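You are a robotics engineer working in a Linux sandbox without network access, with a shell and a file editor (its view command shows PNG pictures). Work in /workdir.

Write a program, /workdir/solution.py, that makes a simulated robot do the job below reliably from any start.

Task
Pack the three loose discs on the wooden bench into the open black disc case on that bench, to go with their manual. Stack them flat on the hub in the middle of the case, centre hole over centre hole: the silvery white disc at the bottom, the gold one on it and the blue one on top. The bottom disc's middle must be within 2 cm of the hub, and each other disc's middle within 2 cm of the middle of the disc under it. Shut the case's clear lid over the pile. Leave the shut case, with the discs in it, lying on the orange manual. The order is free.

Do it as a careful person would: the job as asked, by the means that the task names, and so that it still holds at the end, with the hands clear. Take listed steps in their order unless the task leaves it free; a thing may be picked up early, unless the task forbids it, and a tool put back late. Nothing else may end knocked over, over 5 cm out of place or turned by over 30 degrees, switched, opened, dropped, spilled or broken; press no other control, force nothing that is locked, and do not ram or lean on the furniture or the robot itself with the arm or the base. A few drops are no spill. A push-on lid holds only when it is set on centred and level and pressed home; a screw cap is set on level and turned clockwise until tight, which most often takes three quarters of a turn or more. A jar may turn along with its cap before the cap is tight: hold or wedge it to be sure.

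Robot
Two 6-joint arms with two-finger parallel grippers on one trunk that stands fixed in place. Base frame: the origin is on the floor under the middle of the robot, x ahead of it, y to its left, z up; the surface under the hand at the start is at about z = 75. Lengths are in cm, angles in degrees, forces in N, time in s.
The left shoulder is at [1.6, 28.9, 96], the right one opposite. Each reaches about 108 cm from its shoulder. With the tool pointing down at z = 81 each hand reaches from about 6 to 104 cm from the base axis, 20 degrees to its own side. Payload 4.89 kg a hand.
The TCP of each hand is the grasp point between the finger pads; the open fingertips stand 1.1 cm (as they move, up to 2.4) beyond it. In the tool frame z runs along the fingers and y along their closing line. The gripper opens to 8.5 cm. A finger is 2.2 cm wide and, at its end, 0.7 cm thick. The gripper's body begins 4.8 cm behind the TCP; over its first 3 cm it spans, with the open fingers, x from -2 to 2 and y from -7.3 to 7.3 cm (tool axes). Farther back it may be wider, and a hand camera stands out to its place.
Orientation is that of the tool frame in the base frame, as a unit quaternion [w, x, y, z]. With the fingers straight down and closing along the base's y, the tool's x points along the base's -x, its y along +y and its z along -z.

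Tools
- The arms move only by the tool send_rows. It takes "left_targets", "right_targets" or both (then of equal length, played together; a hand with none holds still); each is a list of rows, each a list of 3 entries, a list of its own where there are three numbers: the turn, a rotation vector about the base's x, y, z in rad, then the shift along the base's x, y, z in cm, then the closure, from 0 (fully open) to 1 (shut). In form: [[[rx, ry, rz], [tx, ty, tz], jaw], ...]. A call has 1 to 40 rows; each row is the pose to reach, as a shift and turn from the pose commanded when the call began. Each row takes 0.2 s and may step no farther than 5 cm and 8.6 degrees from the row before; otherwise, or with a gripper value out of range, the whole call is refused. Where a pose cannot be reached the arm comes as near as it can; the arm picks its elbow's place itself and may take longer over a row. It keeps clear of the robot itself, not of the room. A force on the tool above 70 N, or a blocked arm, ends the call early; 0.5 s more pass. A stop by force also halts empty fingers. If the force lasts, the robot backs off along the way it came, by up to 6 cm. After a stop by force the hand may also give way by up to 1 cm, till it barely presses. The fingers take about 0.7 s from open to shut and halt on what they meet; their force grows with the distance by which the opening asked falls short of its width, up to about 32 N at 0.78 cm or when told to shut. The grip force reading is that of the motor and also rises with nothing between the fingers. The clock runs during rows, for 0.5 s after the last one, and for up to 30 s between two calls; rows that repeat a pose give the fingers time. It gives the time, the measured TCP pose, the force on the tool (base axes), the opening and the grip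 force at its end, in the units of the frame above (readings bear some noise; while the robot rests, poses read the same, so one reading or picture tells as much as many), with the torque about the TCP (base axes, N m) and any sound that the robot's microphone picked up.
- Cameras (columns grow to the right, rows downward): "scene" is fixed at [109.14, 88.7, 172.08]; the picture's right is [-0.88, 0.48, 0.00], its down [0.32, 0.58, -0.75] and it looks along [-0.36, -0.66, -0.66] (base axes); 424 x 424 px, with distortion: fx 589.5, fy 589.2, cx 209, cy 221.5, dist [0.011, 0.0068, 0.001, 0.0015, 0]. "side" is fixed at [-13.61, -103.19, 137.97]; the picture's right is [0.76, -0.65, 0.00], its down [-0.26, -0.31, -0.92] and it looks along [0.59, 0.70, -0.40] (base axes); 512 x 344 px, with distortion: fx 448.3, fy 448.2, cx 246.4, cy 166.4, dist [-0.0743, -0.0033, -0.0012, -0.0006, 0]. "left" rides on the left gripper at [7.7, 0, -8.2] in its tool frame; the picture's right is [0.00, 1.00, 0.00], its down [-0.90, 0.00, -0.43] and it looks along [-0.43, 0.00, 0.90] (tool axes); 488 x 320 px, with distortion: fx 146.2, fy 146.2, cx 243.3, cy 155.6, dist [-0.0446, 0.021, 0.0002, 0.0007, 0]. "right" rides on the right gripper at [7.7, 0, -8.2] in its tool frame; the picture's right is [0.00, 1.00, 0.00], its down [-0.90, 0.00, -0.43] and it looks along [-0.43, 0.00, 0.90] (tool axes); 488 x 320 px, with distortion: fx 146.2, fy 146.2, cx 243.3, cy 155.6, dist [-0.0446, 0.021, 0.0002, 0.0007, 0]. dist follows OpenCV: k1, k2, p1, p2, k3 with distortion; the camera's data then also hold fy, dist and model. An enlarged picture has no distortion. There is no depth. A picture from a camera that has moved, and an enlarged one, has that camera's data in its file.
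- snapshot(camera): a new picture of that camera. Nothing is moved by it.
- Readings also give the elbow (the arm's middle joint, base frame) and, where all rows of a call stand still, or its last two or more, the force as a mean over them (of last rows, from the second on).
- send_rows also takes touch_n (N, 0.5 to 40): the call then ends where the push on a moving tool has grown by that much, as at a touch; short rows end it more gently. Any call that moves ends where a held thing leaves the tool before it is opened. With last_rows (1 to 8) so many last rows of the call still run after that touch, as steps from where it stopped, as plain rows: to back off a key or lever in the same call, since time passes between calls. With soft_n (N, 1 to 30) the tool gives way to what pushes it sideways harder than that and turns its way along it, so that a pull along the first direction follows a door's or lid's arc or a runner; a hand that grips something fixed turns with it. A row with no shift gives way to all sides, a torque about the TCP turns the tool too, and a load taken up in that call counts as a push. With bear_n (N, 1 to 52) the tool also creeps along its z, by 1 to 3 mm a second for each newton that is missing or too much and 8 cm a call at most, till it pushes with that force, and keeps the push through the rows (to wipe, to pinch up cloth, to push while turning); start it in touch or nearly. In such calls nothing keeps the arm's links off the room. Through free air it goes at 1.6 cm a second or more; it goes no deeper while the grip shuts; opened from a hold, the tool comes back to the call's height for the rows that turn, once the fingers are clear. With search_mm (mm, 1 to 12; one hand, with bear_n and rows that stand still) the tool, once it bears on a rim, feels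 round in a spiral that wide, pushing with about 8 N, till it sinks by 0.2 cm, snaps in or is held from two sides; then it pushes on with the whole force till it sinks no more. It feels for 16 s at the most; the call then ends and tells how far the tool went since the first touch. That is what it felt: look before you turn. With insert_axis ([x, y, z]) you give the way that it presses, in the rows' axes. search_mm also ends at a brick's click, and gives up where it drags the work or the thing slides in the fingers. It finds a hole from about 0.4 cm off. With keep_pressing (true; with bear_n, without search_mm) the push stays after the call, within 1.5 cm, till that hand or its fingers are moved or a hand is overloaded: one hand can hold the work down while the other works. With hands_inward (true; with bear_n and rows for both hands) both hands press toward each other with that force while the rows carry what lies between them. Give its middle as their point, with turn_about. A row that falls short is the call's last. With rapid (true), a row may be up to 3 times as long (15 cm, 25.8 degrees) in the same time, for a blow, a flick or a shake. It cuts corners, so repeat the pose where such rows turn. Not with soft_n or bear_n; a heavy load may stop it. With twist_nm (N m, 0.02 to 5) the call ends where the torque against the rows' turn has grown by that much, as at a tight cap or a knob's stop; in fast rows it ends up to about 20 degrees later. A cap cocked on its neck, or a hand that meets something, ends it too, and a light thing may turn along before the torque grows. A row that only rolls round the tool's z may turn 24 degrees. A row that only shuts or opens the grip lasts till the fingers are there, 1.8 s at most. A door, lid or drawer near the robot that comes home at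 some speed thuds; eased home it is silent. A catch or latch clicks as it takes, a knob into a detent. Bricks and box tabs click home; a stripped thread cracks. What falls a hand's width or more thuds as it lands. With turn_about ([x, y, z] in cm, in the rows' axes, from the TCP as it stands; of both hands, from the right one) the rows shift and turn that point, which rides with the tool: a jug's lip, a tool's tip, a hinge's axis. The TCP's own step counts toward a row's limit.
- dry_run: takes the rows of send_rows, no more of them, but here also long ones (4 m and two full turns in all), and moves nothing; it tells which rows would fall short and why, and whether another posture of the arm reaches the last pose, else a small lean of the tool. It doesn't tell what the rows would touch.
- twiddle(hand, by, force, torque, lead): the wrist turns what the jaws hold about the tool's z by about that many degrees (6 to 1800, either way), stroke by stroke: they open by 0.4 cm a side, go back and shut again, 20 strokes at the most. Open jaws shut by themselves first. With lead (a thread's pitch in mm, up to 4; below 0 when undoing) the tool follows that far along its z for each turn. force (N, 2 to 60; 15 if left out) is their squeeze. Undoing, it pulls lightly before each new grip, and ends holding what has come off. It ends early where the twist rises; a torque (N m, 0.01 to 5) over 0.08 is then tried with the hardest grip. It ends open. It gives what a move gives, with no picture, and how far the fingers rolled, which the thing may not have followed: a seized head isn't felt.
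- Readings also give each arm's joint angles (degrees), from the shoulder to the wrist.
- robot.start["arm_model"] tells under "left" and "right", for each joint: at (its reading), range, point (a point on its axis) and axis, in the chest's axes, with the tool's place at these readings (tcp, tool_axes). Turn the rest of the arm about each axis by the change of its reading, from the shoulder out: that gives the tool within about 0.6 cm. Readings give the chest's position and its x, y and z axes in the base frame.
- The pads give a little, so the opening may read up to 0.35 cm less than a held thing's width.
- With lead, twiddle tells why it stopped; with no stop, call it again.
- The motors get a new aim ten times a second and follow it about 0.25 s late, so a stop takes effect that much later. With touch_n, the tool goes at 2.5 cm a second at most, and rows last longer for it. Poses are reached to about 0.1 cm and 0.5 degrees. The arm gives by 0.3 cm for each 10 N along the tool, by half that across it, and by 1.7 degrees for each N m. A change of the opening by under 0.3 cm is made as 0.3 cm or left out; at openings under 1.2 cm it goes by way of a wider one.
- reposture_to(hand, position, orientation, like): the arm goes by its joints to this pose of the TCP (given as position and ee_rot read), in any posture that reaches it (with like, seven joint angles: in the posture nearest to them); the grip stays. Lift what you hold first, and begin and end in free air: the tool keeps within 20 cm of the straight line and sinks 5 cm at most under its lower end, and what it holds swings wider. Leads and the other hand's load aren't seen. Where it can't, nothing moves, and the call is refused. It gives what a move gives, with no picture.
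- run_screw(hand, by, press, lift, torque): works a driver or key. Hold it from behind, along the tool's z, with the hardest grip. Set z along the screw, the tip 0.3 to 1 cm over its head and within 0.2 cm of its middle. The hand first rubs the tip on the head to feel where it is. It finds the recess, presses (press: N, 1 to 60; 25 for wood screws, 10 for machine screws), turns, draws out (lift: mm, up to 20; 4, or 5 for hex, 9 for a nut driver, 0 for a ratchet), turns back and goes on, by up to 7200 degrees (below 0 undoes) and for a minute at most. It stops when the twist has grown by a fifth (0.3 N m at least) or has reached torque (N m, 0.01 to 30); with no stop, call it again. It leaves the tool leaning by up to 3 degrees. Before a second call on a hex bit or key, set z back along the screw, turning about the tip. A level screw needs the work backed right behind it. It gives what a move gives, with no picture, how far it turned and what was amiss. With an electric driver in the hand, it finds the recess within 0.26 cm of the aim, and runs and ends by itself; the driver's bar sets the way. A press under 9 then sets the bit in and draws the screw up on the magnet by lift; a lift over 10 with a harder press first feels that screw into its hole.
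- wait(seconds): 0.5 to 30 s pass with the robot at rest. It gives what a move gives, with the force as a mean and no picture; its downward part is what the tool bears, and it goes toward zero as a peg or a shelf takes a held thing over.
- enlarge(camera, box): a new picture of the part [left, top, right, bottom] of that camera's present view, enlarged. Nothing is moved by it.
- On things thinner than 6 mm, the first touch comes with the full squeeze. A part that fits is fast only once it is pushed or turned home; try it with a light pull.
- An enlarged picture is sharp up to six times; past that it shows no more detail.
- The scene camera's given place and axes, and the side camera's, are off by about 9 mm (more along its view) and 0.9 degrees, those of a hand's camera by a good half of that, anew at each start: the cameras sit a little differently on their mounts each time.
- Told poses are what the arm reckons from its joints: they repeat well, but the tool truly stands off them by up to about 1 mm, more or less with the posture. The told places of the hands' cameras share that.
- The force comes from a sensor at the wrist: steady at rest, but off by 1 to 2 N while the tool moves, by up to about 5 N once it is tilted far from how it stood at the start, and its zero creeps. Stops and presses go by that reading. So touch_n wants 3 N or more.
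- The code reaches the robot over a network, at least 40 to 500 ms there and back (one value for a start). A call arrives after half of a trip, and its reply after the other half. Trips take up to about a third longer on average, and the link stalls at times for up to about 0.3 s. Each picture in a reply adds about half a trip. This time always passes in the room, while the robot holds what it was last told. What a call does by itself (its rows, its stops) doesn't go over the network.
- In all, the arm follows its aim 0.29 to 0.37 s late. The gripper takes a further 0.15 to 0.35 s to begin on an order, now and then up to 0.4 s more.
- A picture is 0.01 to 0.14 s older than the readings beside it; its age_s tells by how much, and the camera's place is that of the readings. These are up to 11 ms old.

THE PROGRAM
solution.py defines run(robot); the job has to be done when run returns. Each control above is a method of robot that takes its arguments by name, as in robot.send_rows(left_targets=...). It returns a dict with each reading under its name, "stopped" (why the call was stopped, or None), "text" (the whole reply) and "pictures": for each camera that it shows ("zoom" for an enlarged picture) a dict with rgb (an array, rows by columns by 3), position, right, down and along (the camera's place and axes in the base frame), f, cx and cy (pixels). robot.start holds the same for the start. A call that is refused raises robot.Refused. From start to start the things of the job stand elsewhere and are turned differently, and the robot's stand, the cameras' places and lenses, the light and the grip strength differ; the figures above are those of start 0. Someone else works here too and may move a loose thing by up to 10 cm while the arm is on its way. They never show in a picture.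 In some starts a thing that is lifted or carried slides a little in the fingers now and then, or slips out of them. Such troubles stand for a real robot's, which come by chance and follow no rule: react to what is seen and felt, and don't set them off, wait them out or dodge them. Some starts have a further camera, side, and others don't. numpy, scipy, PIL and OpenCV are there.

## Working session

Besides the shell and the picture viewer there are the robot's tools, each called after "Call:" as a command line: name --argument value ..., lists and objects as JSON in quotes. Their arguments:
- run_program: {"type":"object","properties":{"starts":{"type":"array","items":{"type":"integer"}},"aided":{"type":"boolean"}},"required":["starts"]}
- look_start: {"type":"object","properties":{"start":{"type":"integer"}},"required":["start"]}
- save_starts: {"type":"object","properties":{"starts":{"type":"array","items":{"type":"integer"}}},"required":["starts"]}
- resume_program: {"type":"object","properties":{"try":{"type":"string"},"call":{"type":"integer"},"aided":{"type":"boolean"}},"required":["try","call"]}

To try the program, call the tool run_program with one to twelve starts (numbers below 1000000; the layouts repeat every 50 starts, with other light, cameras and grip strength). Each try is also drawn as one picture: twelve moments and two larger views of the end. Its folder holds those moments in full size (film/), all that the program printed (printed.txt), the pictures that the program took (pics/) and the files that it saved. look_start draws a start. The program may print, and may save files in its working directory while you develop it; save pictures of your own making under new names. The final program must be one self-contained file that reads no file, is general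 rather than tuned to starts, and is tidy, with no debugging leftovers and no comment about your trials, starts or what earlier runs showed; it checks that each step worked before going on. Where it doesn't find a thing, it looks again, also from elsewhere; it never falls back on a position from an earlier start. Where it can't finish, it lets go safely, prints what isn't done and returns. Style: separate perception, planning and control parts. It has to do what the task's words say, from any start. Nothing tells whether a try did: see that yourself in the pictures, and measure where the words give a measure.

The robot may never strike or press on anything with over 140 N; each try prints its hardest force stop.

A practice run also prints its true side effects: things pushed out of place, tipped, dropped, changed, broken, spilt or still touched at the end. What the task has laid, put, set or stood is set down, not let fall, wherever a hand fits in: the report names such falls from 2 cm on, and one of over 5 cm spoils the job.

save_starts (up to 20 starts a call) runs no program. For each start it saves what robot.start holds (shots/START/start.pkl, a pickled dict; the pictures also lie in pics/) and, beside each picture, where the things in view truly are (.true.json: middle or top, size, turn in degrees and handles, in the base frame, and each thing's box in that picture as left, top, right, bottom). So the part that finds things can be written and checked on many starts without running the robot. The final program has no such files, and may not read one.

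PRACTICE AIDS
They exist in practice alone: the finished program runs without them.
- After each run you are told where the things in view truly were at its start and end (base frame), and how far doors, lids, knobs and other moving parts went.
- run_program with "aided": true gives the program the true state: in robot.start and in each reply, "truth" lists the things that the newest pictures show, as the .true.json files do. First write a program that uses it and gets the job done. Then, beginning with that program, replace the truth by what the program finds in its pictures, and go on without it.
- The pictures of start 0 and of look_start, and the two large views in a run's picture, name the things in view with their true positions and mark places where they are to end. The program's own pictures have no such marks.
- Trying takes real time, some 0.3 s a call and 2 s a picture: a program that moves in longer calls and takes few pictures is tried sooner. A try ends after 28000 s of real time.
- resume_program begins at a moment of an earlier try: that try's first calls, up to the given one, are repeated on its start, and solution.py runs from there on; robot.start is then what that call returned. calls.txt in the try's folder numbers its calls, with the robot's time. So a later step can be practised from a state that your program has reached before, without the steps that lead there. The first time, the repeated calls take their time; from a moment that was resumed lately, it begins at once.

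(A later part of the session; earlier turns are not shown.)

```bash
cd /workdir; mkdir -p v; cat > mont.py <<'E'
import pickle,sys,numpy as np,cv2
def load(i): return pickle.load(open(f'shots/{i}/start.pkl','rb'))
def mont(ims,cols,name,sc=1):
    h=max(i.shape[0] for i in ims); w=max(i.shape[1] for i in ims)
    rows=(len(ims)+cols-1)//cols
    M=np.zeros((rows*h,cols*w,3),np.uint8)
    for k,i in enumerate(ims):
        M[k//cols*h:k//cols*h+i.shape[0],k%cols*w:k%cols*w+i.shape[1]]=i
    if sc!=1: M=cv2.resize(M,None,fx=sc,fy=sc,interpolation=cv2.INTER_CUBIC)
    cv2.imwrite(name,M[:,:,::-1])
E
python3 -c "
from mont import *
s=load(0)
mont([s['pictures'][c]['rgb'] for c in ['scene','side','left','right']],2,'v/s0.png',1.8)
for a in range(0,40,12):
    ims=[]
    for i in range(a,min(a+12,40)):
        im=load(i)['pictures']['scene']['rgb'].copy(); cv2.putText(im,str(i),(5,25),0,0.8,(255,0,0),2); ims.append(im)
    mont(ims,4,f'v/sc{a}.png')
import json,glob
for i in range(40):
    T={}
    for f in glob.glob(f'shots/{i}/pics/*.true.json'):
        for t in json.load(open(f))['things']:
            if 'centre' in t: T[t['name']]=t
    s=load(i)
    print(i,s['left_position'],s['right_position'],list(s['pictures']), s['chest position'])
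    for n,t in T.items():
        if 'disc' in n or 'manual' in n: print('    ',n,t['centre'],t.get('yaw'),t.get('size'),t.get('now'),t.get('axis'),t.get('pivot'))
"
```

```text
0 [54.88, 11.59, 104.35] [57.13, -29.62, 109.72] ['scene', 'right', 'left', 'side'] [-0.01, -0.03, 95.99]
     blank silver disc [63.4, 2.6, 75.1] -3.0 [12.0, 12.0, 0.1] None None None
     blank gold disc [75.5, 21.0, 75.1] 2.0 [12.0, 12.0, 0.1] None None None
     library disc [69.8, 38.0, 75.1] -93.0 [12.0, 12.0, 0.1] None None None
     silver disc case lid [66.8, -28.4, 82.6] None None 100.0 [0.97, 0.24, 0.0] [66.6, -27.2, 75.9]
     silver disc case [65.1, -21.4, 75.4] 104.0 [14.2, 12.9, 0.8] None None None
     manual [60.7, -45.0, 75.8] -90.0 [12.8, 1.6, 12.6] None None None
1 [55.11, 10.16, 105.98] [60.34, -42.19, 112.17] ['scene', 'right', 'left', 'side'] [0.0, 0.0, 96.0]
     blank silver disc [67.6, 1.1, 75.1] 54.0 [12.0, 12.0, 0.1] None None None
     blank gold disc [66.5, 18.4, 75.1] 27.0 [12.0, 12.0, 0.1] None None None
     library disc [64.8, 34.0, 75.1] -102.0 [12.0, 12.0, 0.1] None None None
     silver disc case lid [59.9, -28.1, 82.6] None None 100.0 [-0.47, -0.88, 0.0] [60.9, -28.7, 75.9]
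     silver disc case [66.2, -31.5, 75.4] -28.0 [14.2, 12.9, 0.8] None None None
     manual [55.7, -50.0, 75.8] -90.0 [12.8, 1.6, 12.6] None None None
2 [55.93, 24.45, 104.05] [52.43, -19.8, 110.95] ['scene', 'right', 'left', 'side'] [0.01, 0.0, 95.98]
     blank silver disc [63.5, 10.5, 75.1] -67.0 [12.0, 12.0, 0.1] None None None
     blank gold disc [66.8, 26.5, 75.1] -159.0 [12.0, 12.0, 0.1] None None None
     library disc [62.7, 46.3, 75.1] -139.0 [12.0, 12.0, 0.1] None None None
     silver disc case lid [73.7, -8.6, 82.6] None None 100.0 [-0.27, 0.96, 0.0] [72.6, -8.9, 75.9]
     silver disc case [66.8, -10.5, 75.4] -164.0 [14.2, 12.9, 0.8] None None None
     manual [60.7, -45.0, 75.8] -90.0 [12.8, 1.6, 12.6] None None None
3 [54.47, 13.31, 108.39] [51.9, -31.31, 110.56] ['scene', 'right', 'left', 'side'] [-0.02, -0.02, 95.99]
     blank silver disc [71.5, 6.9, 75.1] 85.0 [12.0, 12.0, 0.1] None None None
     blank gold disc [65.6, 21.9, 75.1] -58.0 [12.0, 12.0, 0.1] None None None
     library disc [62.3, 44.2, 75.1] 157.0 [12.0, 12.0, 0.1] None None None
     silver disc case lid [65.5, -30.0, 82.6] None None 100.0 [1.0, -0.05, 0.0] [65.6, -28.8, 75.9]
     silver disc case [65.9, -22.8, 75.4] 87.0 [14.2, 12.9, 0.8] None None None
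     manual [60.7, -45.0, 75.8] -90.0 [12.8, 1.6, 12.6] None None None
4 [53.77, 15.81, 109.13] [56.23, -33.38, 106.41] ['scene', 'right', 'left', 'side'] [-0.0, 0.01, 96.0]
     blank silver disc [73.6, 7.4, 75.1] 69.0 [12.0, 12.0, 0.1] None None None
     blank gold disc [71.1, 21.8, 75.1] -95.0 [12.0, 12.0, 0.1] None None None
     library disc [74.1, 37.9, 75.1] 171.0 [12.0, 12.0, 0.1] None None None
     silver disc case lid [65.5, -16.2, 82.6] None None 100.0 [0.73, -0.69, 0.0] [66.3, -15.3, 75.9]
     silver disc case [70.4, -10.9, 75.4] 47.0 [14.2, 12.9, 0.8] None None None
     manual [60.7, -45.0, 75.8] -90.0 [12.8, 1.6, 12.6] None None None
5 [54.45, 13.29, 112.06] [57.96, -36.6, 106.19] ['scene', 'right', 'left', 'side'] [0.02, -0.01, 96.01]
     blank silver disc [68.0, 6.8, 75.1] -109.0 [12.0, 12.0, 0.1] None None None
     blank gold disc [80.1, 22.6, 75.1] 81.0 [12.0, 12.0, 0.1] None None None
     library disc [72.2, 39.5, 75.1] -107.0 [12.0, 12.0, 0.1] None None None
     silver disc case lid [74.8, -24.6, 82.6] None None 100.0 [0.99, 0.16, 0.0] [74.6, -23.4, 75.9]
     silver disc case [73.7, -17.5, 75.4] 99.0 [14.2, 12.9, 0.8] None None None
     manual [65.7, -45.0, 75.8] -90.0 [12.8, 1.6, 12.6] None None None
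6 [55.21, 9.66, 107.75] [57.07, -27.93, 112.11] ['scene', 'right', 'left', 'side'] [-0.01, -0.0, 96.01]
     blank silver disc [63.1, 3.3, 75.1] 156.0 [12.0, 12.0, 0.1] None None None
     blank gold disc [69.6, 22.3, 75.1] 98.0 [12.0, 12.0, 0.1] None None None
     library disc [65.8, 43.2, 75.1] -162.0 [12.0, 12.0, 0.1] None None None
     silver disc case lid [63.1, -14.7, 82.6] None None 100.0 [-0.88, -0.48, 0.0] [63.6, -15.7, 75.9]
     silver disc case [66.5, -21.0, 75.4] -62.0 [14.2, 12.9, 0.8] None None None
     manual [60.7, -45.0, 75.8] -90.0 [12.8, 1.6, 12.6] None None None
7 [55.07, 10.29, 103.71] [59.08, -38.59, 111.13] ['scene', 'right', 'left', 'side'] [-0.01, -0.0, 96.01]
     blank silver disc [75.8, 3.9, 75.1] -90.0 [12.0, 12.0, 0.1] None None None
     blank gold disc [72.9, 24.8, 75.1] -87.0 [12.0, 12.0, 0.1] None None None
     library disc [68.3, 43.6, 75.1] 15.0 [12.0, 12.0, 0.1] None None None
     silver disc case lid [72.5, -26.5, 82.6] None None 100.0 [0.67, 0.74, 0.0] [71.6, -25.7, 75.9]
     silver disc case [67.2, -21.7, 75.4] 138.0 [14.2, 12.9, 0.8] None None None
     manual [60.7, -45.0, 75.8] -90.0 [12.8, 1.6, 12.6] None None None
8 [53.98, 14.99, 109.38] [50.04, -25.26, 112.5] ['scene', 'right', 'left', 'side'] [-0.0, -0.0, 96.01]
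     blank silver disc [59.6, 5.4, 75.1] 83.0 [12.0, 12.0, 0.1] None None None
     blank gold disc [69.5, 27.9, 75.1] 74.0 [12.0, 12.0, 0.1] None None None
     library disc [67.1, 44.5, 75.1] -169.0 [12.0, 12.0, 0.1] None None None
     silver disc case lid [66.7, -24.5, 82.6] None None 100.0 [0.6, 0.8, 0.0] [65.7, -23.8, 75.9]
     silver disc case [60.9, -20.2, 75.4] 143.0 [14.2, 12.9, 0.8] None None None
     manual [55.7, -40.0, 75.8] -90.0 [12.8, 1.6, 12.6] None None None
9 [47.15, 5.57, 112.9] [60.53, -39.57, 105.6] ['scene', 'right', 'left', 'side'] [0.0, 0.01, 96.01]
     blank silver disc [73.1, -1.8, 75.1] 93.0 [12.0, 12.0, 0.1] None None None
     blank gold disc [69.4, 17.2, 75.1] -3.0 [12.0, 12.0, 0.1] None None None
     library disc [75.4, 34.9, 75.1] 133.0 [12.0, 12.0, 0.1] None None None
     silver disc case lid [73.2, -31.6, 82.6] None None 100.0 [0.96, 0.3, 0.0] [72.9, -30.4, 75.9]
     silver disc case [71.1, -24.7, 75.4] 107.0 [14.2, 12.9, 0.8] None None None
     manual [65.7, -50.0, 75.8] -90.0 [12.8, 1.6, 12.6] None None None
10 [56.34, 24.23, 106.22] [61.22, -27.55, 106.27] ['scene', 'right', 'left', 'side'] [0.01, -0.0, 95.99]
     blank silver disc [70.0, 4.5, 75.1] -130.0 [12.0, 12.0, 0.1] None None None
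     blank gold disc [71.9, 24.6, 75.1] -57.0 [12.0, 12.0, 0.1] None None None
     library disc [67.2, 49.1, 75.1] -144.0 [12.0, 12.0, 0.1] None None None
     silver disc case lid [62.5, -13.2, 82.6] None None 100.0 [-0.28, -0.96, 0.0] [63.6, -13.5, 75.9]
     silver disc case [69.4, -15.2, 75.4] -16.0 [14.2, 12.9, 0.8] None None None
     manual [60.7, -45.0, 75.8] -90.0 [12.8, 1.6, 12.6] None None None
11 [53.91, 15.34, 107.51] [57.28, -33.54, 107.21] ['scene', 'right', 'left', 'side'] [0.0, 0.01, 96.0]
     blank silver disc [73.6, 4.4, 75.1] -63.0 [12.0, 12.0, 0.1] None None None
     blank gold disc [72.1, 21.6, 75.1] 12.0 [12.0, 12.0, 0.1] None None None
     library disc [63.5, 46.4, 75.1] -145.0 [12.0, 12.0, 0.1] None None None
     silver disc case lid [72.0, -14.1, 82.6] None None 100.0 [0.2, 0.98, 0.0] [70.8, -13.8, 75.9]
     silver disc case [64.9, -12.6, 75.4] 168.0 [14.2, 12.9, 0.8] None None None
     manual [60.7, -50.0, 75.8] -90.0 [12.8, 1.6, 12.6] None None None
12 [52.31, 20.15, 110.08] [49.25, -26.78, 109.13] ['scene', 'right', 'left', 'side'] [0.0, 0.01, 95.99]
     blank silver disc [79.3, 0.0, 75.1] 0.0 [12.0, 12.0, 0.1] None None None
     blank gold disc [67.1, 19.8, 75.1] -95.0 [12.0, 12.0, 0.1] None None None
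     library disc [75.8, 44.0, 75.1] -133.0 [12.0, 12.0, 0.1] None None None
     silver disc case lid [65.8, -12.1, 82.6] None None 100.1 [-0.93, -0.37, 0.0] [66.2, -13.2, 75.9]
     silver disc case [68.4, -18.8, 75.4] -69.0 [14.2, 12.9, 0.8] None None None
     manual [65.7, -45.0, 75.8] -90.0 [12.8, 1.6, 12.6] None None None
13 [56.91, 21.97, 104.66] [53.37, -17.06, 103.98] ['scene', 'right', 'left', 'side'] [-0.01, -0.0, 95.99]
     blank silver disc [73.0, 12.5, 75.1] -177.0 [12.0, 12.0, 0.1] None None None
     blank gold disc [75.9, 25.3, 75.1] 93.0 [12.0, 12.0, 0.1] None None None
     library disc [74.2, 47.2, 75.1] 97.0 [12.0, 12.0, 0.1] None None None
     silver disc case lid [75.8, -15.6, 82.6] None None 100.0 [0.93, 0.37, 0.0] [75.3, -14.5, 75.9]
     silver disc case [73.1, -8.9, 75.4] 112.0 [14.2, 12.9, 0.8] None None None
     manual [60.7, -45.0, 75.8] -90.0 [12.8, 1.6, 12.6] None None None
14 [55.91, 3.79, 106.69] [62.35, -45.65, 109.58] ['scene', 'right', 'left', 'side'] [0.01, -0.01, 95.99]
     blank silver disc [68.7, -1.4, 75.1] -162.0 [12.0, 12.0, 0.1] None None None
     blank gold disc [61.9, 18.8, 75.1] 131.0 [12.0, 12.0, 0.1] None None None
     library disc [69.8, 34.7, 75.1] 1.0 [12.0, 12.0, 0.1] None None None
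     silver disc case lid [56.4, -25.2, 82.6] None None 100.0 [-0.63, -0.78, 0.0] [57.3, -25.9, 75.9]
     silver disc case [62.0, -29.7, 75.4] -39.0 [14.2, 12.9, 0.8] None None None
     manual [55.7, -50.0, 75.8] -90.0 [12.8, 1.6, 12.6] None None None
15 [59.07, 9.48, 103.65] [53.1, -40.54, 103.37] ['scene', 'right', 'left', 'side'] [-0.02, -0.0, 96.0]
     blank silver disc [64.6, -4.6, 75.1] -157.0 [12.0, 12.0, 0.1] None None None
     blank gold disc [67.3, 12.6, 75.1] -99.0 [12.0, 12.0, 0.1] None None None
     library disc [69.1, 36.7, 75.1] -123.0 [12.0, 12.0, 0.1] None None None
     silver disc case lid [63.1, -34.0, 82.6] None None 100.0 [0.42, -0.91, 0.0] [64.2, -33.4, 75.9]
     silver disc case [69.6, -30.9, 75.4] 25.0 [14.2, 12.9, 0.8] None None None
     manual [60.7, -50.0, 75.8] -90.0 [12.8, 1.6, 12.6] None None None
16 [52.74, 18.96, 110.45] [60.59, -37.72, 104.3] ['scene', 'right', 'left', 'side'] [0.0, 0.01, 96.02]
     blank silver disc [75.6, 10.8, 75.1] 8.0 [12.0, 12.0, 0.1] None None None
     blank gold disc [72.4, 25.7, 75.1] 103.0 [12.0, 12.0, 0.1] None None None
     library disc [72.1, 42.2, 75.1] 110.0 [12.0, 12.0, 0.1] None None None
     silver disc case lid [82.9, -17.7, 82.6] None None 100.0 [-0.22, 0.98, 0.0] [81.8, -18.0, 75.9]
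     silver disc case [75.9, -19.3, 75.4] -167.0 [14.2, 12.9, 0.8] None None None
     manual [65.7, -40.0, 75.8] -90.0 [12.8, 1.6, 12.6] None None None
17 [49.22, 26.84, 112.62] [53.62, -16.27, 108.45] ['scene', 'right', 'left', 'side'] [0.0, 0.01, 96.0]
     blank silver disc [65.0, 12.0, 75.1] -90.0 [12.0, 12.0, 0.1] None None None
     blank gold disc [62.9, 28.4, 75.1] 154.0 [12.0, 12.0, 0.1] None None None
     library disc [66.0, 43.8, 75.1] -105.0 [12.0, 12.0, 0.1] None None None
     silver disc case lid [68.5, -10.8, 82.6] None None 100.0 [0.99, -0.13, 0.0] [68.6, -9.7, 75.9]
     silver disc case [69.4, -3.7, 75.4] 83.0 [14.2, 12.9, 0.8] None None None
     manual [60.7, -40.0, 75.8] -90.0 [12.8, 1.6, 12.6] None None None
18 [55.29, 9.66, 104.58] [62.28, -38.8, 102.66] ['scene', 'right', 'left', 'side'] [0.0, 0.01, 95.99]
     blank silver disc [68.3, -3.2, 75.1] 45.0 [12.0, 12.0, 0.1] None None None
     blank gold disc [62.9, 18.5, 75.1] -92.0 [12.0, 12.0, 0.1] None None None
     library disc [67.9, 36.4, 75.1] 68.0 [12.0, 12.0, 0.1] None None None
     silver disc case lid [78.5, -27.6, 82.6] None None 100.0 [-0.17, 0.99, 0.0] [77.3, -27.8, 75.9]
     silver disc case [71.4, -28.8, 75.4] -170.0 [14.2, 12.9, 0.8] None None None
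     manual [60.7, -50.0, 75.8] -90.0 [12.8, 1.6, 12.6] None None None
19 [60.77, 17.37, 110.45] [56.86, -25.91, 105.68] ['scene', 'right', 'left', 'side'] [-0.01, 0.01, 96.01]
     blank silver disc [73.9, 7.3, 75.1] -165.0 [12.0, 12.0, 0.1] None None None
     blank gold disc [64.3, 21.7, 75.1] 0.0 [12.0, 12.0, 0.1] None None None
     library disc [69.1, 47.9, 75.1] 106.0 [12.0, 12.0, 0.1] None None None
     silver disc case lid [67.4, -17.4, 82.6] None None 100.0 [0.79, -0.61, 0.0] [68.1, -16.5, 75.9]
     silver disc case [71.8, -11.7, 75.4] 52.0 [14.2, 12.9, 0.8] None None None
     manual [60.7, -45.0, 75.8] -90.0 [12.8, 1.6, 12.6] None None None
20 [61.01, 25.26, 103.26] [69.41, -36.94, 102.23] ['scene', 'right', 'left', 'side'] [0.02, -0.0, 96.0]
     blank silver disc [78.9, 13.3, 75.1] -1.0 [12.0, 12.0, 0.1] None None None
     blank gold disc [74.2, 29.7, 75.1] 143.0 [12.0, 12.0, 0.1] None None None
     library disc [70.4, 49.0, 75.1] 136.0 [12.0, 12.0, 0.1] None None None
     silver disc case lid [72.2, -12.1, 82.6] None None 100.0 [-0.85, 0.52, 0.0] [71.5, -13.1, 75.9]
     silver disc case [68.4, -18.2, 75.4] -122.0 [14.2, 12.9, 0.8] None None None
     manual [65.7, -40.0, 75.8] -90.0 [12.8, 1.6, 12.6] None None None
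21 [55.27, 9.24, 108.77] [62.12, -42.83, 103.96] ['scene', 'right', 'left', 'side'] [0.0, 0.01, 95.99]
     blank silver disc [68.4, 5.8, 75.1] 144.0 [12.0, 12.0, 0.1] None None None
     blank gold disc [67.9, 26.2, 75.1] -13.0 [12.0, 12.0, 0.1] None None None
     library disc [70.8, 40.6, 75.1] -81.0 [12.0, 12.0, 0.1] None None None
     silver disc case lid [59.0, -29.4, 82.6] None None 100.0 [0.79, -0.62, 0.0] [59.8, -28.4, 75.9]
     silver disc case [63.5, -23.7, 75.4] 52.0 [14.2, 12.9, 0.8] None None None
     manual [60.7, -45.0, 75.8] -90.0 [12.8, 1.6, 12.6] None None None
22 [53.9, 15.44, 104.4] [53.14, -38.65, 107.72] ['scene', 'right', 'left', 'side'] [0.0, 0.0, 96.01]
     blank silver disc [72.4, 1.0, 75.1] 26.0 [12.0, 12.0, 0.1] None None None
     blank gold disc [65.3, 22.8, 75.1] -84.0 [12.0, 12.0, 0.1] None None None
     library disc [62.9, 42.7, 75.1] 92.0 [12.0, 12.0, 0.1] None None None
     silver disc case lid [61.7, -28.4, 82.6] None None 100.0 [0.84, -0.54, 0.0] [62.3, -27.3, 75.9]
     silver disc case [65.6, -22.3, 75.4] 57.0 [14.2, 12.9, 0.8] None None None
     manual [60.7, -50.0, 75.8] -90.0 [12.8, 1.6, 12.6] None None None
23 [64.06, 29.83, 108.73] [55.12, -24.83, 102.63] ['scene', 'right', 'left', 'side'] [0.0, 0.01, 96.0]
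     blank silver disc [66.8, 11.6, 75.1] -85.0 [12.0, 12.0, 0.1] None None None
     blank gold disc [75.0, 32.9, 75.1] -121.0 [12.0, 12.0, 0.1] None None None
     library disc [69.0, 55.0, 75.1] 149.0 [12.0, 12.0, 0.1] None None None
     silver disc case lid [70.0, -12.4, 82.6] None None 100.0 [0.99, -0.1, 0.0] [70.1, -11.2, 75.9]
     silver disc case [70.7, -5.2, 75.4] 84.0 [14.2, 12.9, 0.8] None None None
     manual [65.7, -40.0, 75.8] -90.0 [12.8, 1.6, 12.6] None None None
24 [66.39, 32.34, 108.0] [51.6, -21.93, 108.35] ['scene', 'right', 'left', 'side'] [0.01, -0.01, 96.01]
     blank silver disc [62.6, 5.3, 75.1] -97.0 [12.0, 12.0, 0.1] None None None
     blank gold disc [60.2, 25.1, 75.1] 175.0 [12.0, 12.0, 0.1] None None None
     library disc [65.0, 50.5, 75.1] 9.0 [12.0, 12.0, 0.1] None None None
     silver disc case lid [55.7, -17.3, 82.6] None None 100.0 [0.63, -0.78, 0.0] [56.6, -16.6, 75.9]
     silver disc case [61.3, -12.8, 75.4] 39.0 [14.2, 12.9, 0.8] None None None
     manual [55.7, -40.0, 75.8] -90.0 [12.8, 1.6, 12.6] None None None
25 [68.61, 23.53, 103.19] [56.12, -30.56, 105.24] ['scene', 'right', 'left', 'side'] [0.01, 0.01, 96.0]
     blank silver disc [71.9, 2.5, 75.1] 19.0 [12.0, 12.0, 0.1] None None None
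     blank gold disc [66.5, 21.1, 75.1] 14.0 [12.0, 12.0, 0.1] None None None
     library disc [68.1, 41.1, 75.1] -34.0 [12.0, 12.0, 0.1] None None None
     silver disc case lid [72.5, -10.1, 82.6] None None 100.0 [-0.93, 0.37, 0.0] [72.0, -11.2, 75.9]
     silver disc case [69.8, -16.8, 75.4] -112.0 [14.2, 12.9, 0.8] None None None
     manual [60.7, -45.0, 75.8] -90.0 [12.8, 1.6, 12.6] None None None
26 [56.68, 18.72, 110.58] [57.74, -27.11, 102.55] ['scene', 'right', 'left', 'side'] [-0.01, 0.0, 96.0]
     blank silver disc [76.8, 9.9, 75.1] -83.0 [12.0, 12.0, 0.1] None None None
     blank gold disc [69.6, 29.1, 75.1] 29.0 [12.0, 12.0, 0.1] None None None
     library disc [75.4, 48.9, 75.1] -37.0 [12.0, 12.0, 0.1] None None None
     silver disc case lid [60.9, -13.1, 82.6] None None 100.0 [0.13, -0.99, 0.0] [62.1, -12.9, 75.9]
     silver disc case [68.1, -12.1, 75.4] 7.0 [14.2, 12.9, 0.8] None None None
     manual [65.7, -45.0, 75.8] -90.0 [12.8, 1.6, 12.6] None None None
27 [52.28, 20.21, 105.74] [47.76, -29.38, 113.03] ['scene', 'right', 'left', 'side'] [-0.02, 0.01, 95.99]
     blank silver disc [59.7, 3.7, 75.1] -159.0 [12.0, 12.0, 0.1] None None None
     blank gold disc [63.9, 25.3, 75.1] -92.0 [12.0, 12.0, 0.1] None None None
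     library disc [57.0, 41.1, 75.1] -98.0 [12.0, 12.0, 0.1] None None None
     silver disc case lid [67.6, -5.1, 82.6] None None 100.0 [-1.0, -0.06, 0.0] [67.7, -6.3, 75.9]
     silver disc case [68.0, -12.3, 75.4] -87.0 [14.2, 12.9, 0.8] None None None
     manual [55.7, -45.0, 75.8] -90.0 [12.8, 1.6, 12.6] None None None
28 [54.31, 13.75, 108.43] [65.78, -27.72, 105.83] ['scene', 'right', 'left', 'side'] [0.0, 0.0, 95.99]
     blank silver disc [62.8, 5.1, 75.1] -77.0 [12.0, 12.0, 0.1] None None None
     blank gold disc [69.0, 23.2, 75.1] 32.0 [12.0, 12.0, 0.1] None None None
     library disc [67.2, 50.9, 75.1] 143.0 [12.0, 12.0, 0.1] None None None
     silver disc case lid [64.0, -21.0, 82.6] None None 100.0 [0.95, 0.31, 0.0] [63.6, -19.8, 75.9]
     silver disc case [61.7, -14.1, 75.4] 108.0 [14.2, 12.9, 0.8] None None None
     manual [55.7, -45.0, 75.8] -90.0 [12.8, 1.6, 12.6] None None None
29 [53.97, 15.25, 107.34] [55.54, -22.83, 105.1] ['scene', 'right', 'left', 'side'] [0.0, -0.0, 95.99]
     blank silver disc [63.7, 5.3, 75.1] 138.0 [12.0, 12.0, 0.1] None None None
     blank gold disc [69.3, 23.5, 75.1] -61.0 [12.0, 12.0, 0.1] None None None
     library disc [73.5, 49.4, 75.1] 27.0 [12.0, 12.0, 0.1] None None None
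     silver disc case lid [61.7, -23.8, 82.6] None None 100.0 [1.0, -0.05, 0.0] [61.8, -22.6, 75.9]
     silver disc case [62.1, -16.6, 75.4] 87.0 [14.2, 12.9, 0.8] None None None
     manual [60.7, -45.0, 75.8] -90.0 [12.8, 1.6, 12.6] None None None
30 [54.25, 14.05, 107.44] [63.56, -31.34, 109.09] ['scene', 'right', 'left', 'side'] [-0.0, 0.01, 95.99]
     blank silver disc [62.5, 6.3, 75.1] 73.0 [12.0, 12.0, 0.1] None None None
     blank gold disc [69.2, 21.9, 75.1] -99.0 [12.0, 12.0, 0.1] None None None
     library disc [65.9, 40.4, 75.1] 141.0 [12.0, 12.0, 0.1] None None None
     silver disc case lid [74.3, -26.2, 82.6] None None 100.0 [1.0, 0.1, 0.0] [74.2, -25.0, 75.9]
     silver disc case [73.6, -19.0, 75.4] 95.0 [14.2, 12.9, 0.8] None None None
     manual [60.7, -50.0, 75.8] -90.0 [12.8, 1.6, 12.6] None None None
31 [63.01, 12.5, 103.22] [52.66, -36.94, 112.51] ['scene', 'right', 'left', 'side'] [0.0, 0.0, 96.0]
     blank silver disc [74.2, 3.1, 75.1] -106.0 [12.0, 12.0, 0.1] None None None
     blank gold disc [68.2, 24.1, 75.1] 46.0 [12.0, 12.0, 0.1] None None None
     library disc [62.2, 40.3, 75.1] -84.0 [12.0, 12.0, 0.1] None None None
     silver disc case lid [66.7, -30.6, 82.6] None None 100.0 [0.85, -0.53, 0.0] [67.3, -29.6, 75.9]
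     silver disc case [70.5, -24.5, 75.4] 58.0 [14.2, 12.9, 0.8] None None None
     manual [60.7, -45.0, 75.8] -90.0 [12.8, 1.6, 12.6] None None None
32 [51.82, 21.26, 107.46] [62.5, -31.94, 111.45] ['scene', 'right', 'left', 'side'] [0.01, 0.04, 96.01]
     blank silver disc [68.7, 10.8, 75.1] -134.0 [12.0, 12.0, 0.1] None None None
     blank gold disc [72.8, 28.3, 75.1] 137.0 [12.0, 12.0, 0.1] None None None
     library disc [69.2, 47.5, 75.1] -17.0 [12.0, 12.0, 0.1] None None None
     silver disc case lid [75.7, -8.0, 82.6] None None 100.0 [0.22, 0.98, 0.0] [74.5, -7.7, 75.9]
     silver disc case [68.7, -6.4, 75.4] 167.0 [14.2, 12.9, 0.8] None None None
     manual [60.7, -40.0, 75.8] -90.0 [12.8, 1.6, 12.6] None None None
33 [53.64, 16.2, 103.84] [52.68, -19.08, 112.44] ['scene', 'right', 'left', 'side'] [-0.0, 0.01, 96.0]
     blank silver disc [68.1, 10.3, 75.1] 0.0 [12.0, 12.0, 0.1] None None None
     blank gold disc [75.5, 27.8, 75.1] 2.0 [12.0, 12.0, 0.1] None None None
     library disc [67.1, 50.0, 75.1] -170.0 [12.0, 12.0, 0.1] None None None
     silver disc case lid [63.3, -7.8, 82.6] None None 100.0 [-0.49, -0.87, 0.0] [64.4, -8.4, 75.9]
     silver disc case [69.6, -11.3, 75.4] -30.0 [14.2, 12.9, 0.8] None None None
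     manual [60.7, -45.0, 75.8] -90.0 [12.8, 1.6, 12.6] None None None
34 [55.8, 32.22, 111.49] [54.32, -13.78, 104.53] ['scene', 'right', 'left', 'side'] [-0.01, -0.01, 96.0]
     blank silver disc [65.3, 15.0, 75.1] -12.0 [12.0, 12.0, 0.1] None None None
     blank gold disc [67.0, 32.2, 75.1] 89.0 [12.0, 12.0, 0.1] None None None
     library disc [64.7, 56.6, 75.1] 83.0 [12.0, 12.0, 0.1] None None None
     silver disc case lid [68.3, 2.1, 82.6] None None 100.0 [-0.89, 0.45, 0.0] [67.8, 1.1, 75.9]
     silver disc case [65.1, -4.3, 75.4] -117.0 [14.2, 12.9, 0.8] None None None
     manual [55.7, -40.0, 75.8] -90.0 [12.8, 1.6, 12.6] None None None
35 [53.3, 17.26, 105.07] [58.72, -36.37, 112.16] ['scene', 'right', 'left', 'side'] [-0.02, -0.0, 96.0]
     blank silver disc [73.0, 2.2, 75.1] 140.0 [12.0, 12.0, 0.1] None None None
     blank gold disc [78.1, 20.3, 75.1] -16.0 [12.0, 12.0, 0.1] None None None
     library disc [77.6, 42.6, 75.1] -112.0 [12.0, 12.0, 0.1] None None None
     silver disc case lid [78.4, -10.6, 82.6] None None 100.0 [-0.82, 0.57, 0.0] [77.7, -11.6, 75.9]
     silver disc case [74.3, -16.5, 75.4] -125.0 [14.2, 12.9, 0.8] None None None
     manual [65.7, -45.0, 75.8] -90.0 [12.8, 1.6, 12.6] None None None
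36 [55.3, 9.02, 110.53] [50.13, -33.01, 110.86] ['scene', 'right', 'left', 'side'] [0.0, -0.0, 96.0]
     blank silver disc [71.3, -3.9, 75.1] -56.0 [12.0, 12.0, 0.1] None None None
     blank gold disc [73.8, 14.2, 75.1] 0.0 [12.0, 12.0, 0.1] None None None
     library disc [74.5, 33.2, 75.1] -172.0 [12.0, 12.0, 0.1] None None None
     silver disc case lid [74.5, -26.7, 82.6] None None 100.0 [-0.19, 0.98, 0.0] [73.3, -26.9, 75.9]
     silver disc case [67.4, -28.1, 75.4] -169.0 [14.2, 12.9, 0.8] None None None
     manual [60.7, -50.0, 75.8] -90.0 [12.8, 1.6, 12.6] None None None
37 [51.46, 22.28, 106.3] [62.97, -35.08, 109.8] ['scene', 'right', 'left', 'side'] [-0.0, 0.01, 96.0]
     blank silver disc [67.9, 8.4, 75.1] 93.0 [12.0, 12.0, 0.1] None None None
     blank gold disc [61.7, 23.2, 75.1] -92.0 [12.0, 12.0, 0.1] None None None
     library disc [62.6, 51.2, 75.1] 57.0 [12.0, 12.0, 0.1] None None None
     silver disc case lid [72.4, -8.3, 82.6] None None 100.0 [-0.98, 0.2, 0.0] [72.2, -9.5, 75.9]
     silver disc case [71.0, -15.4, 75.4] -102.0 [14.2, 12.9, 0.8] None None None
     manual [60.7, -45.0, 75.8] -90.0 [12.8, 1.6, 12.6] None None None
38 [66.53, 26.39, 107.15] [52.01, -20.84, 111.49] ['scene', 'right', 'left', 'side'] [0.0, 0.02, 96.0]
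     blank silver disc [62.7, 10.1, 75.1] -86.0 [12.0, 12.0, 0.1] None None None
     blank gold disc [62.5, 29.2, 75.1] 30.0 [12.0, 12.0, 0.1] None None None
     library disc [74.3, 51.1, 75.1] -97.0 [12.0, 12.0, 0.1] None None None
     silver disc case lid [62.1, -14.8, 82.6] None None 100.0 [0.97, -0.25, 0.0] [62.4, -13.6, 75.9]
     silver disc case [63.9, -7.8, 75.4] 76.0 [14.2, 12.9, 0.8] None None None
     manual [60.7, -45.0, 75.8] -90.0 [12.8, 1.6, 12.6] None None None
39 [57.26, 23.3, 103.7] [54.12, -25.15, 107.89] ['scene', 'right', 'left', 'side'] [0.01, 0.01, 96.0]
     blank silver disc [65.0, 12.0, 75.1] -90.0 [12.0, 12.0, 0.1] None None None
     blank gold disc [73.7, 26.9, 75.1] -16.0 [12.0, 12.0, 0.1] None None None
     library disc [69.1, 48.7, 75.1] -52.0 [12.0, 12.0, 0.1] None None None
     silver disc case lid [64.5, -1.2, 82.6] None None 100.0 [-0.5, -0.87, 0.0] [65.6, -1.8, 75.9]
     silver disc case [70.8, -4.8, 75.4] -30.0 [14.2, 12.9, 0.8] None None None
     manual [60.7, -40.0, 75.8] -90.0 [12.8, 1.6, 12.6] None None None
```

View /workdir/v/s0.png

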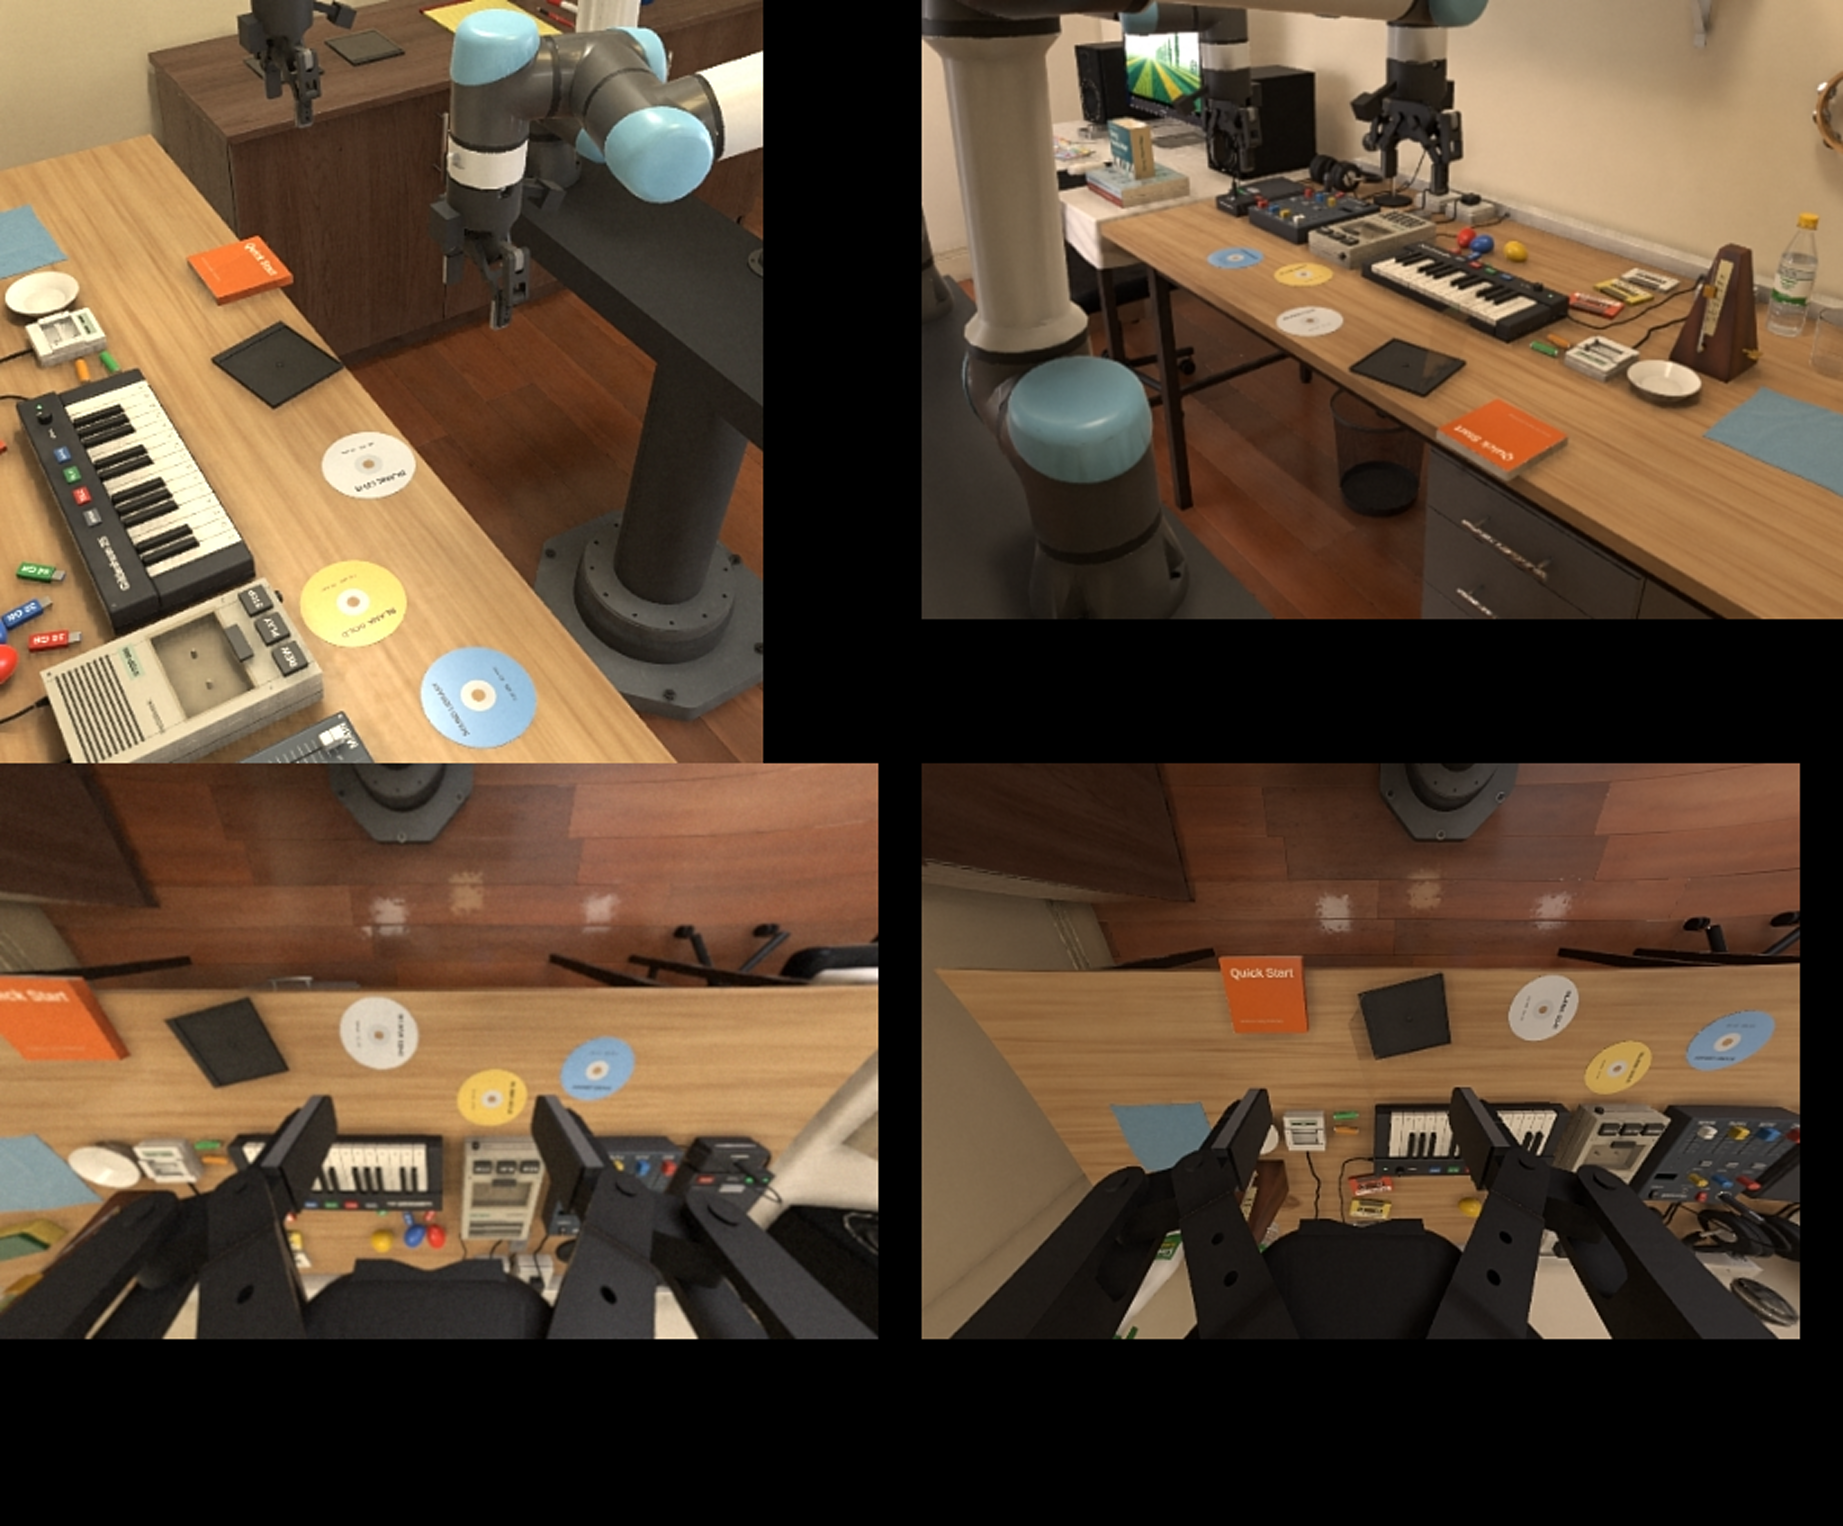

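View /workdir/v/sc0.png

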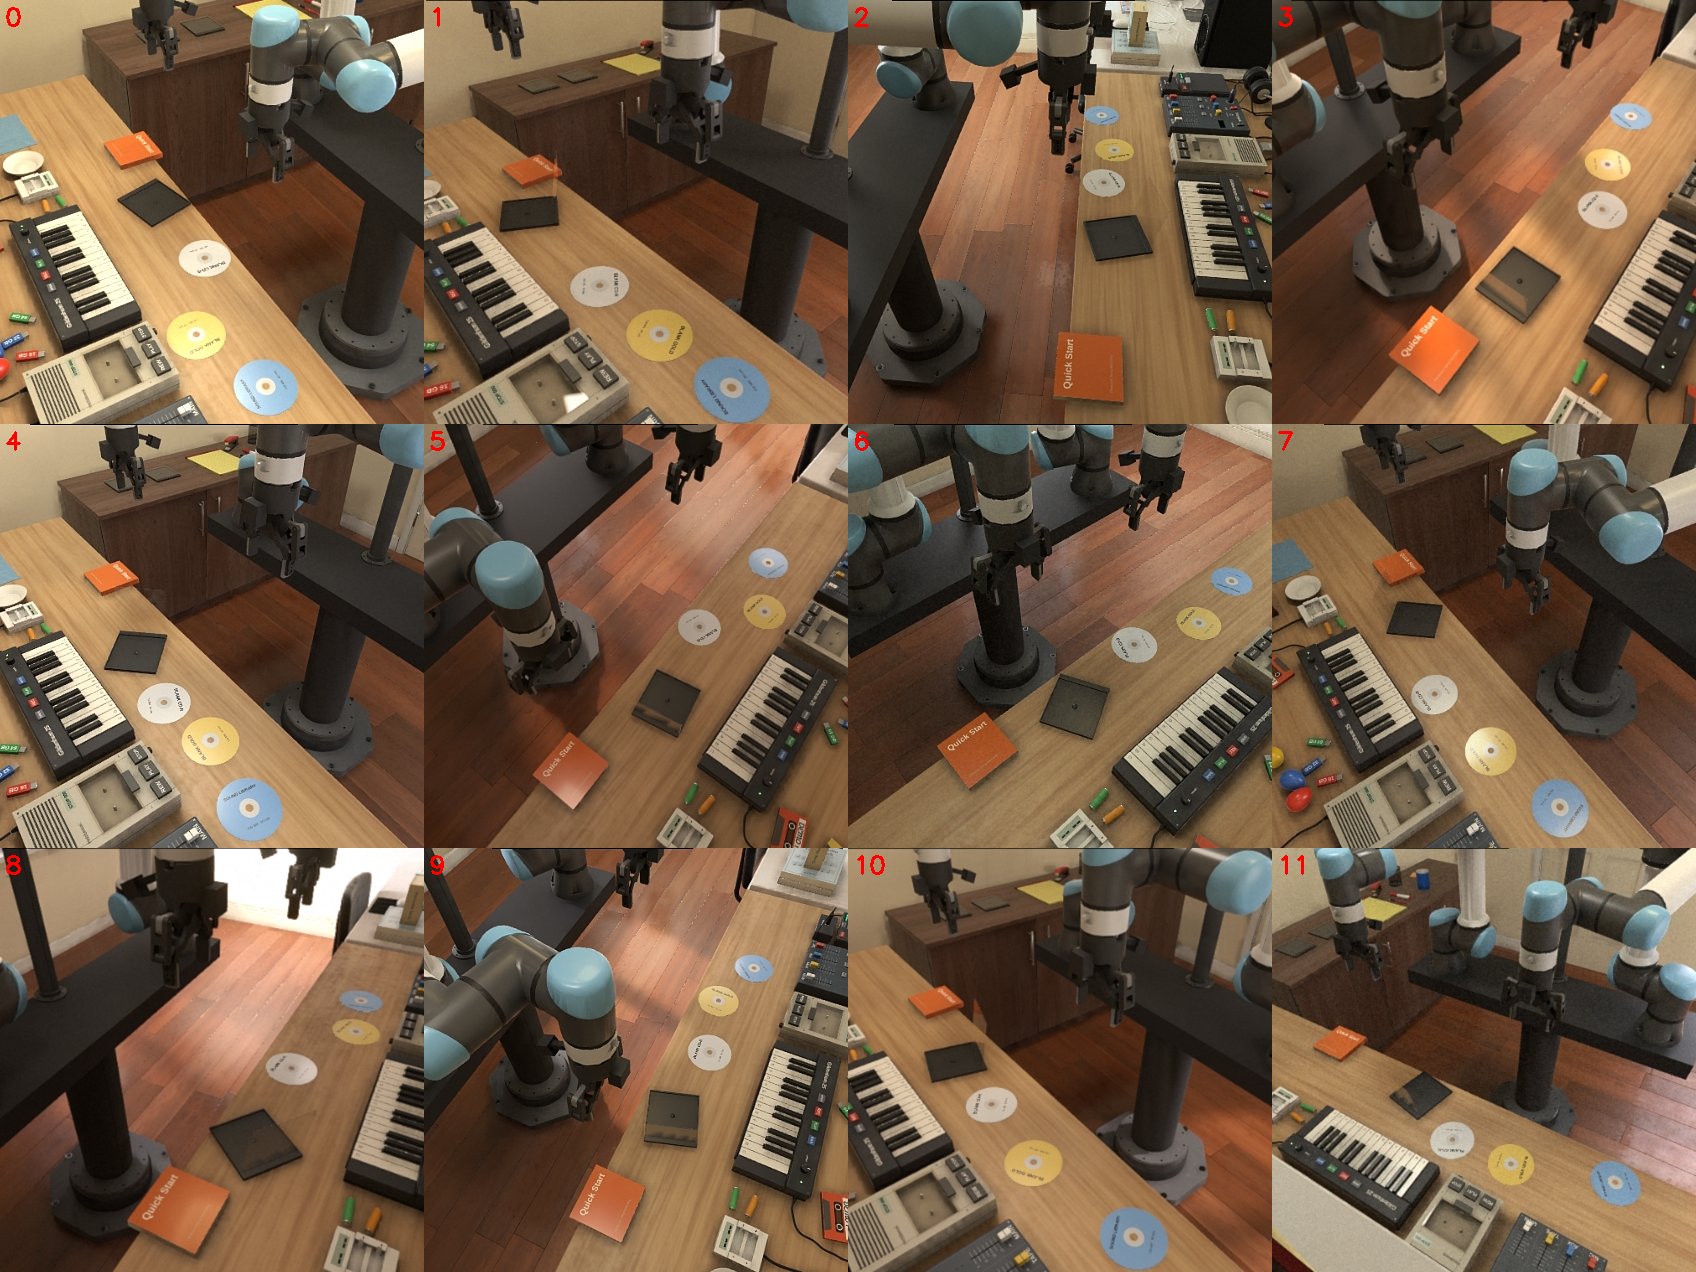

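```bash
cd /workdir; cat > kin.py <<'E'
import numpy as np, pickle
from scipy.spatial.transform import Rotation as Rot
from scipy.optimize import least_squares
s=pickle.load(open('shots/0/start.pkl','rb'))
M=s['arm_model']; C=np.array(s['chest position'])
def fk(h,q):
    m=M[h]; R=np.eye(3); t=np.zeros(3); pts=[]
    for i in range(7):
        p=np.array(m['point'][i]); pts.append(R@p+t+C)
        a=np.array(m['axis'][i])
        if not a.any(): continue
        r=Rot.from_rotvec(a/np.linalg.norm(a)*np.radians(q[i]-m['at'][i])).as_matrix()
        t=R@(p-r@p)+t; R=R@r
    return R@np.array(m['tcp'])+t+C, R@np.array(m['tool_axes']).T, pts
def ik(h,p,Rt,n=40):
    m=M[h]; idx=[0,1,3,4,5,6]; lo=np.array([m['range'][i][0] for i in idx]); hi=np.array([m['range'][i][1] for i in idx])
    def full(x):
        q=np.zeros(7); q[idx]=x; return q
    def f(x):
        P,R,_=fk(h,full(x)); return np.r_[P-p,20*Rot.from_matrix(R@Rt.T).as_rotvec()]
    out=[]; rng=np.random.default_rng(0)
    for k in range(n):
        r=least_squares(f,rng.uniform(lo,hi),bounds=(lo,hi),max_nfev=60)
        if r.cost<1e-3 and not any(np.abs(full(r.x)-o).max()<2 for o in out): out.append(full(r.x))
    return out
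def level(yaw,cam):
    z=np.array([np.cos(np.radians(yaw)),np.sin(np.radians(yaw)),0]); y=np.array([0,0,1.])*cam
    return np.c_[np.cross(y,z),y,z]
if __name__=='__main__':
    np.set_printoptions(precision=0,suppress=True,linewidth=200)
    for h,p,yaw in [('right',[50,-45,76],0),('right',[50,-20,76],0),('right',[50,0,76],0),('right',[50,0,76],30),('left',[50,-20,76],0),('left',[50,-20,76],-30),('left',[50,-45,76],-30),('left',[50,30,76],0)]:
        print(h,p,yaw)
        for q in ik(h,np.array(p),level(yaw,1),25):
            print('   ',q,[x for x in fk(h,q)[2][3:]])
E
python3 kin.py
```

```text
right [50, -45, 76] 0
    [-51.  57.   0. 155. 122. -39. -90.] [array([ 29., -69., 119.]), array([ 16., -53.,  86.]), array([ 26., -45.,  86.]), array([ 36., -45.,  76.])]
    [-51.  93.   0. 132. -45.  39.  90.] [array([ 34., -74.,  94.]), array([ 16., -53.,  66.]), array([ 26., -45.,  66.]), array([ 36., -45.,  76.])]
right [50, -20, 76] 0
    [  21.   47.    0.  140.   97. -111.  -90.] [array([ 35., -30., 125.]), array([ 30., -32.,  86.]), array([ 26., -20.,  86.]), array([ 36., -20.,  76.])]
right [50, 0, 76] 0
    [ 48.  78.   0.  98. 266. 138.  90.] [array([ 33., -11., 105.]), array([35., -8., 66.]), array([26.,  0., 66.]), array([36.,  0., 76.])]
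    [  48.   50.    0.  112.   72. -138.  -90.] [array([ 27., -17., 123.]), array([35., -8., 86.]), array([26.,  0., 86.]), array([36.,  0., 76.])]
right [50, 0, 76] 30
    [ 32.  47.   0. 127.  84. -92. -90.] [array([ 32., -25., 125.]), array([ 36., -23.,  86.]), array([ 29., -12.,  86.]), array([38., -7., 76.])]
left [50, -20, 76] 0
    [ 60.  86.   0.  61. 237. 150. -90.] [array([26.,  5., 99.]), array([ 37., -14.,  66.]), array([ 26., -20.,  66.]), array([ 36., -20.,  76.])]
    [  60.   63.    0.   76.   49. -150.   90.] [array([ 24.,   9., 115.]), array([ 37., -14.,  86.]), array([ 26., -20.,  86.]), array([ 36., -20.,  76.])]
left [50, -20, 76] -30
    [  51.   55.    0.   97.   62. -111.   90.] [array([ 27.,  15., 121.]), array([39.,  0., 86.]), array([29., -8., 86.]), array([ 38., -13.,  76.])]
    [ 51.  80.   0.  83. 253. 111. -90.] [array([ 32.,   9., 103.]), array([39.,  0., 66.]), array([29., -8., 66.]), array([ 38., -13.,  76.])]
left [50, -45, 76] -30
    [  63.   80.    0.   35.   26. -123.   90.] [array([ 24.,   4., 103.]), array([ 40., -27.,  86.]), array([ 29., -33.,  86.]), array([ 38., -38.,  76.])]
left [50, 30, 76] 0
    [ -4.  51.   0. 150. 111. -86.  90.] [array([ 39.,  44., 122.]), array([25., 43., 86.]), array([26., 30., 86.]), array([36., 30., 76.])]
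    [ -4.  88.   0. 129. -53.  86. -90.] [array([48., 44., 97.]), array([25., 43., 66.]), array([26., 30., 66.]), array([36., 30., 76.])]
```

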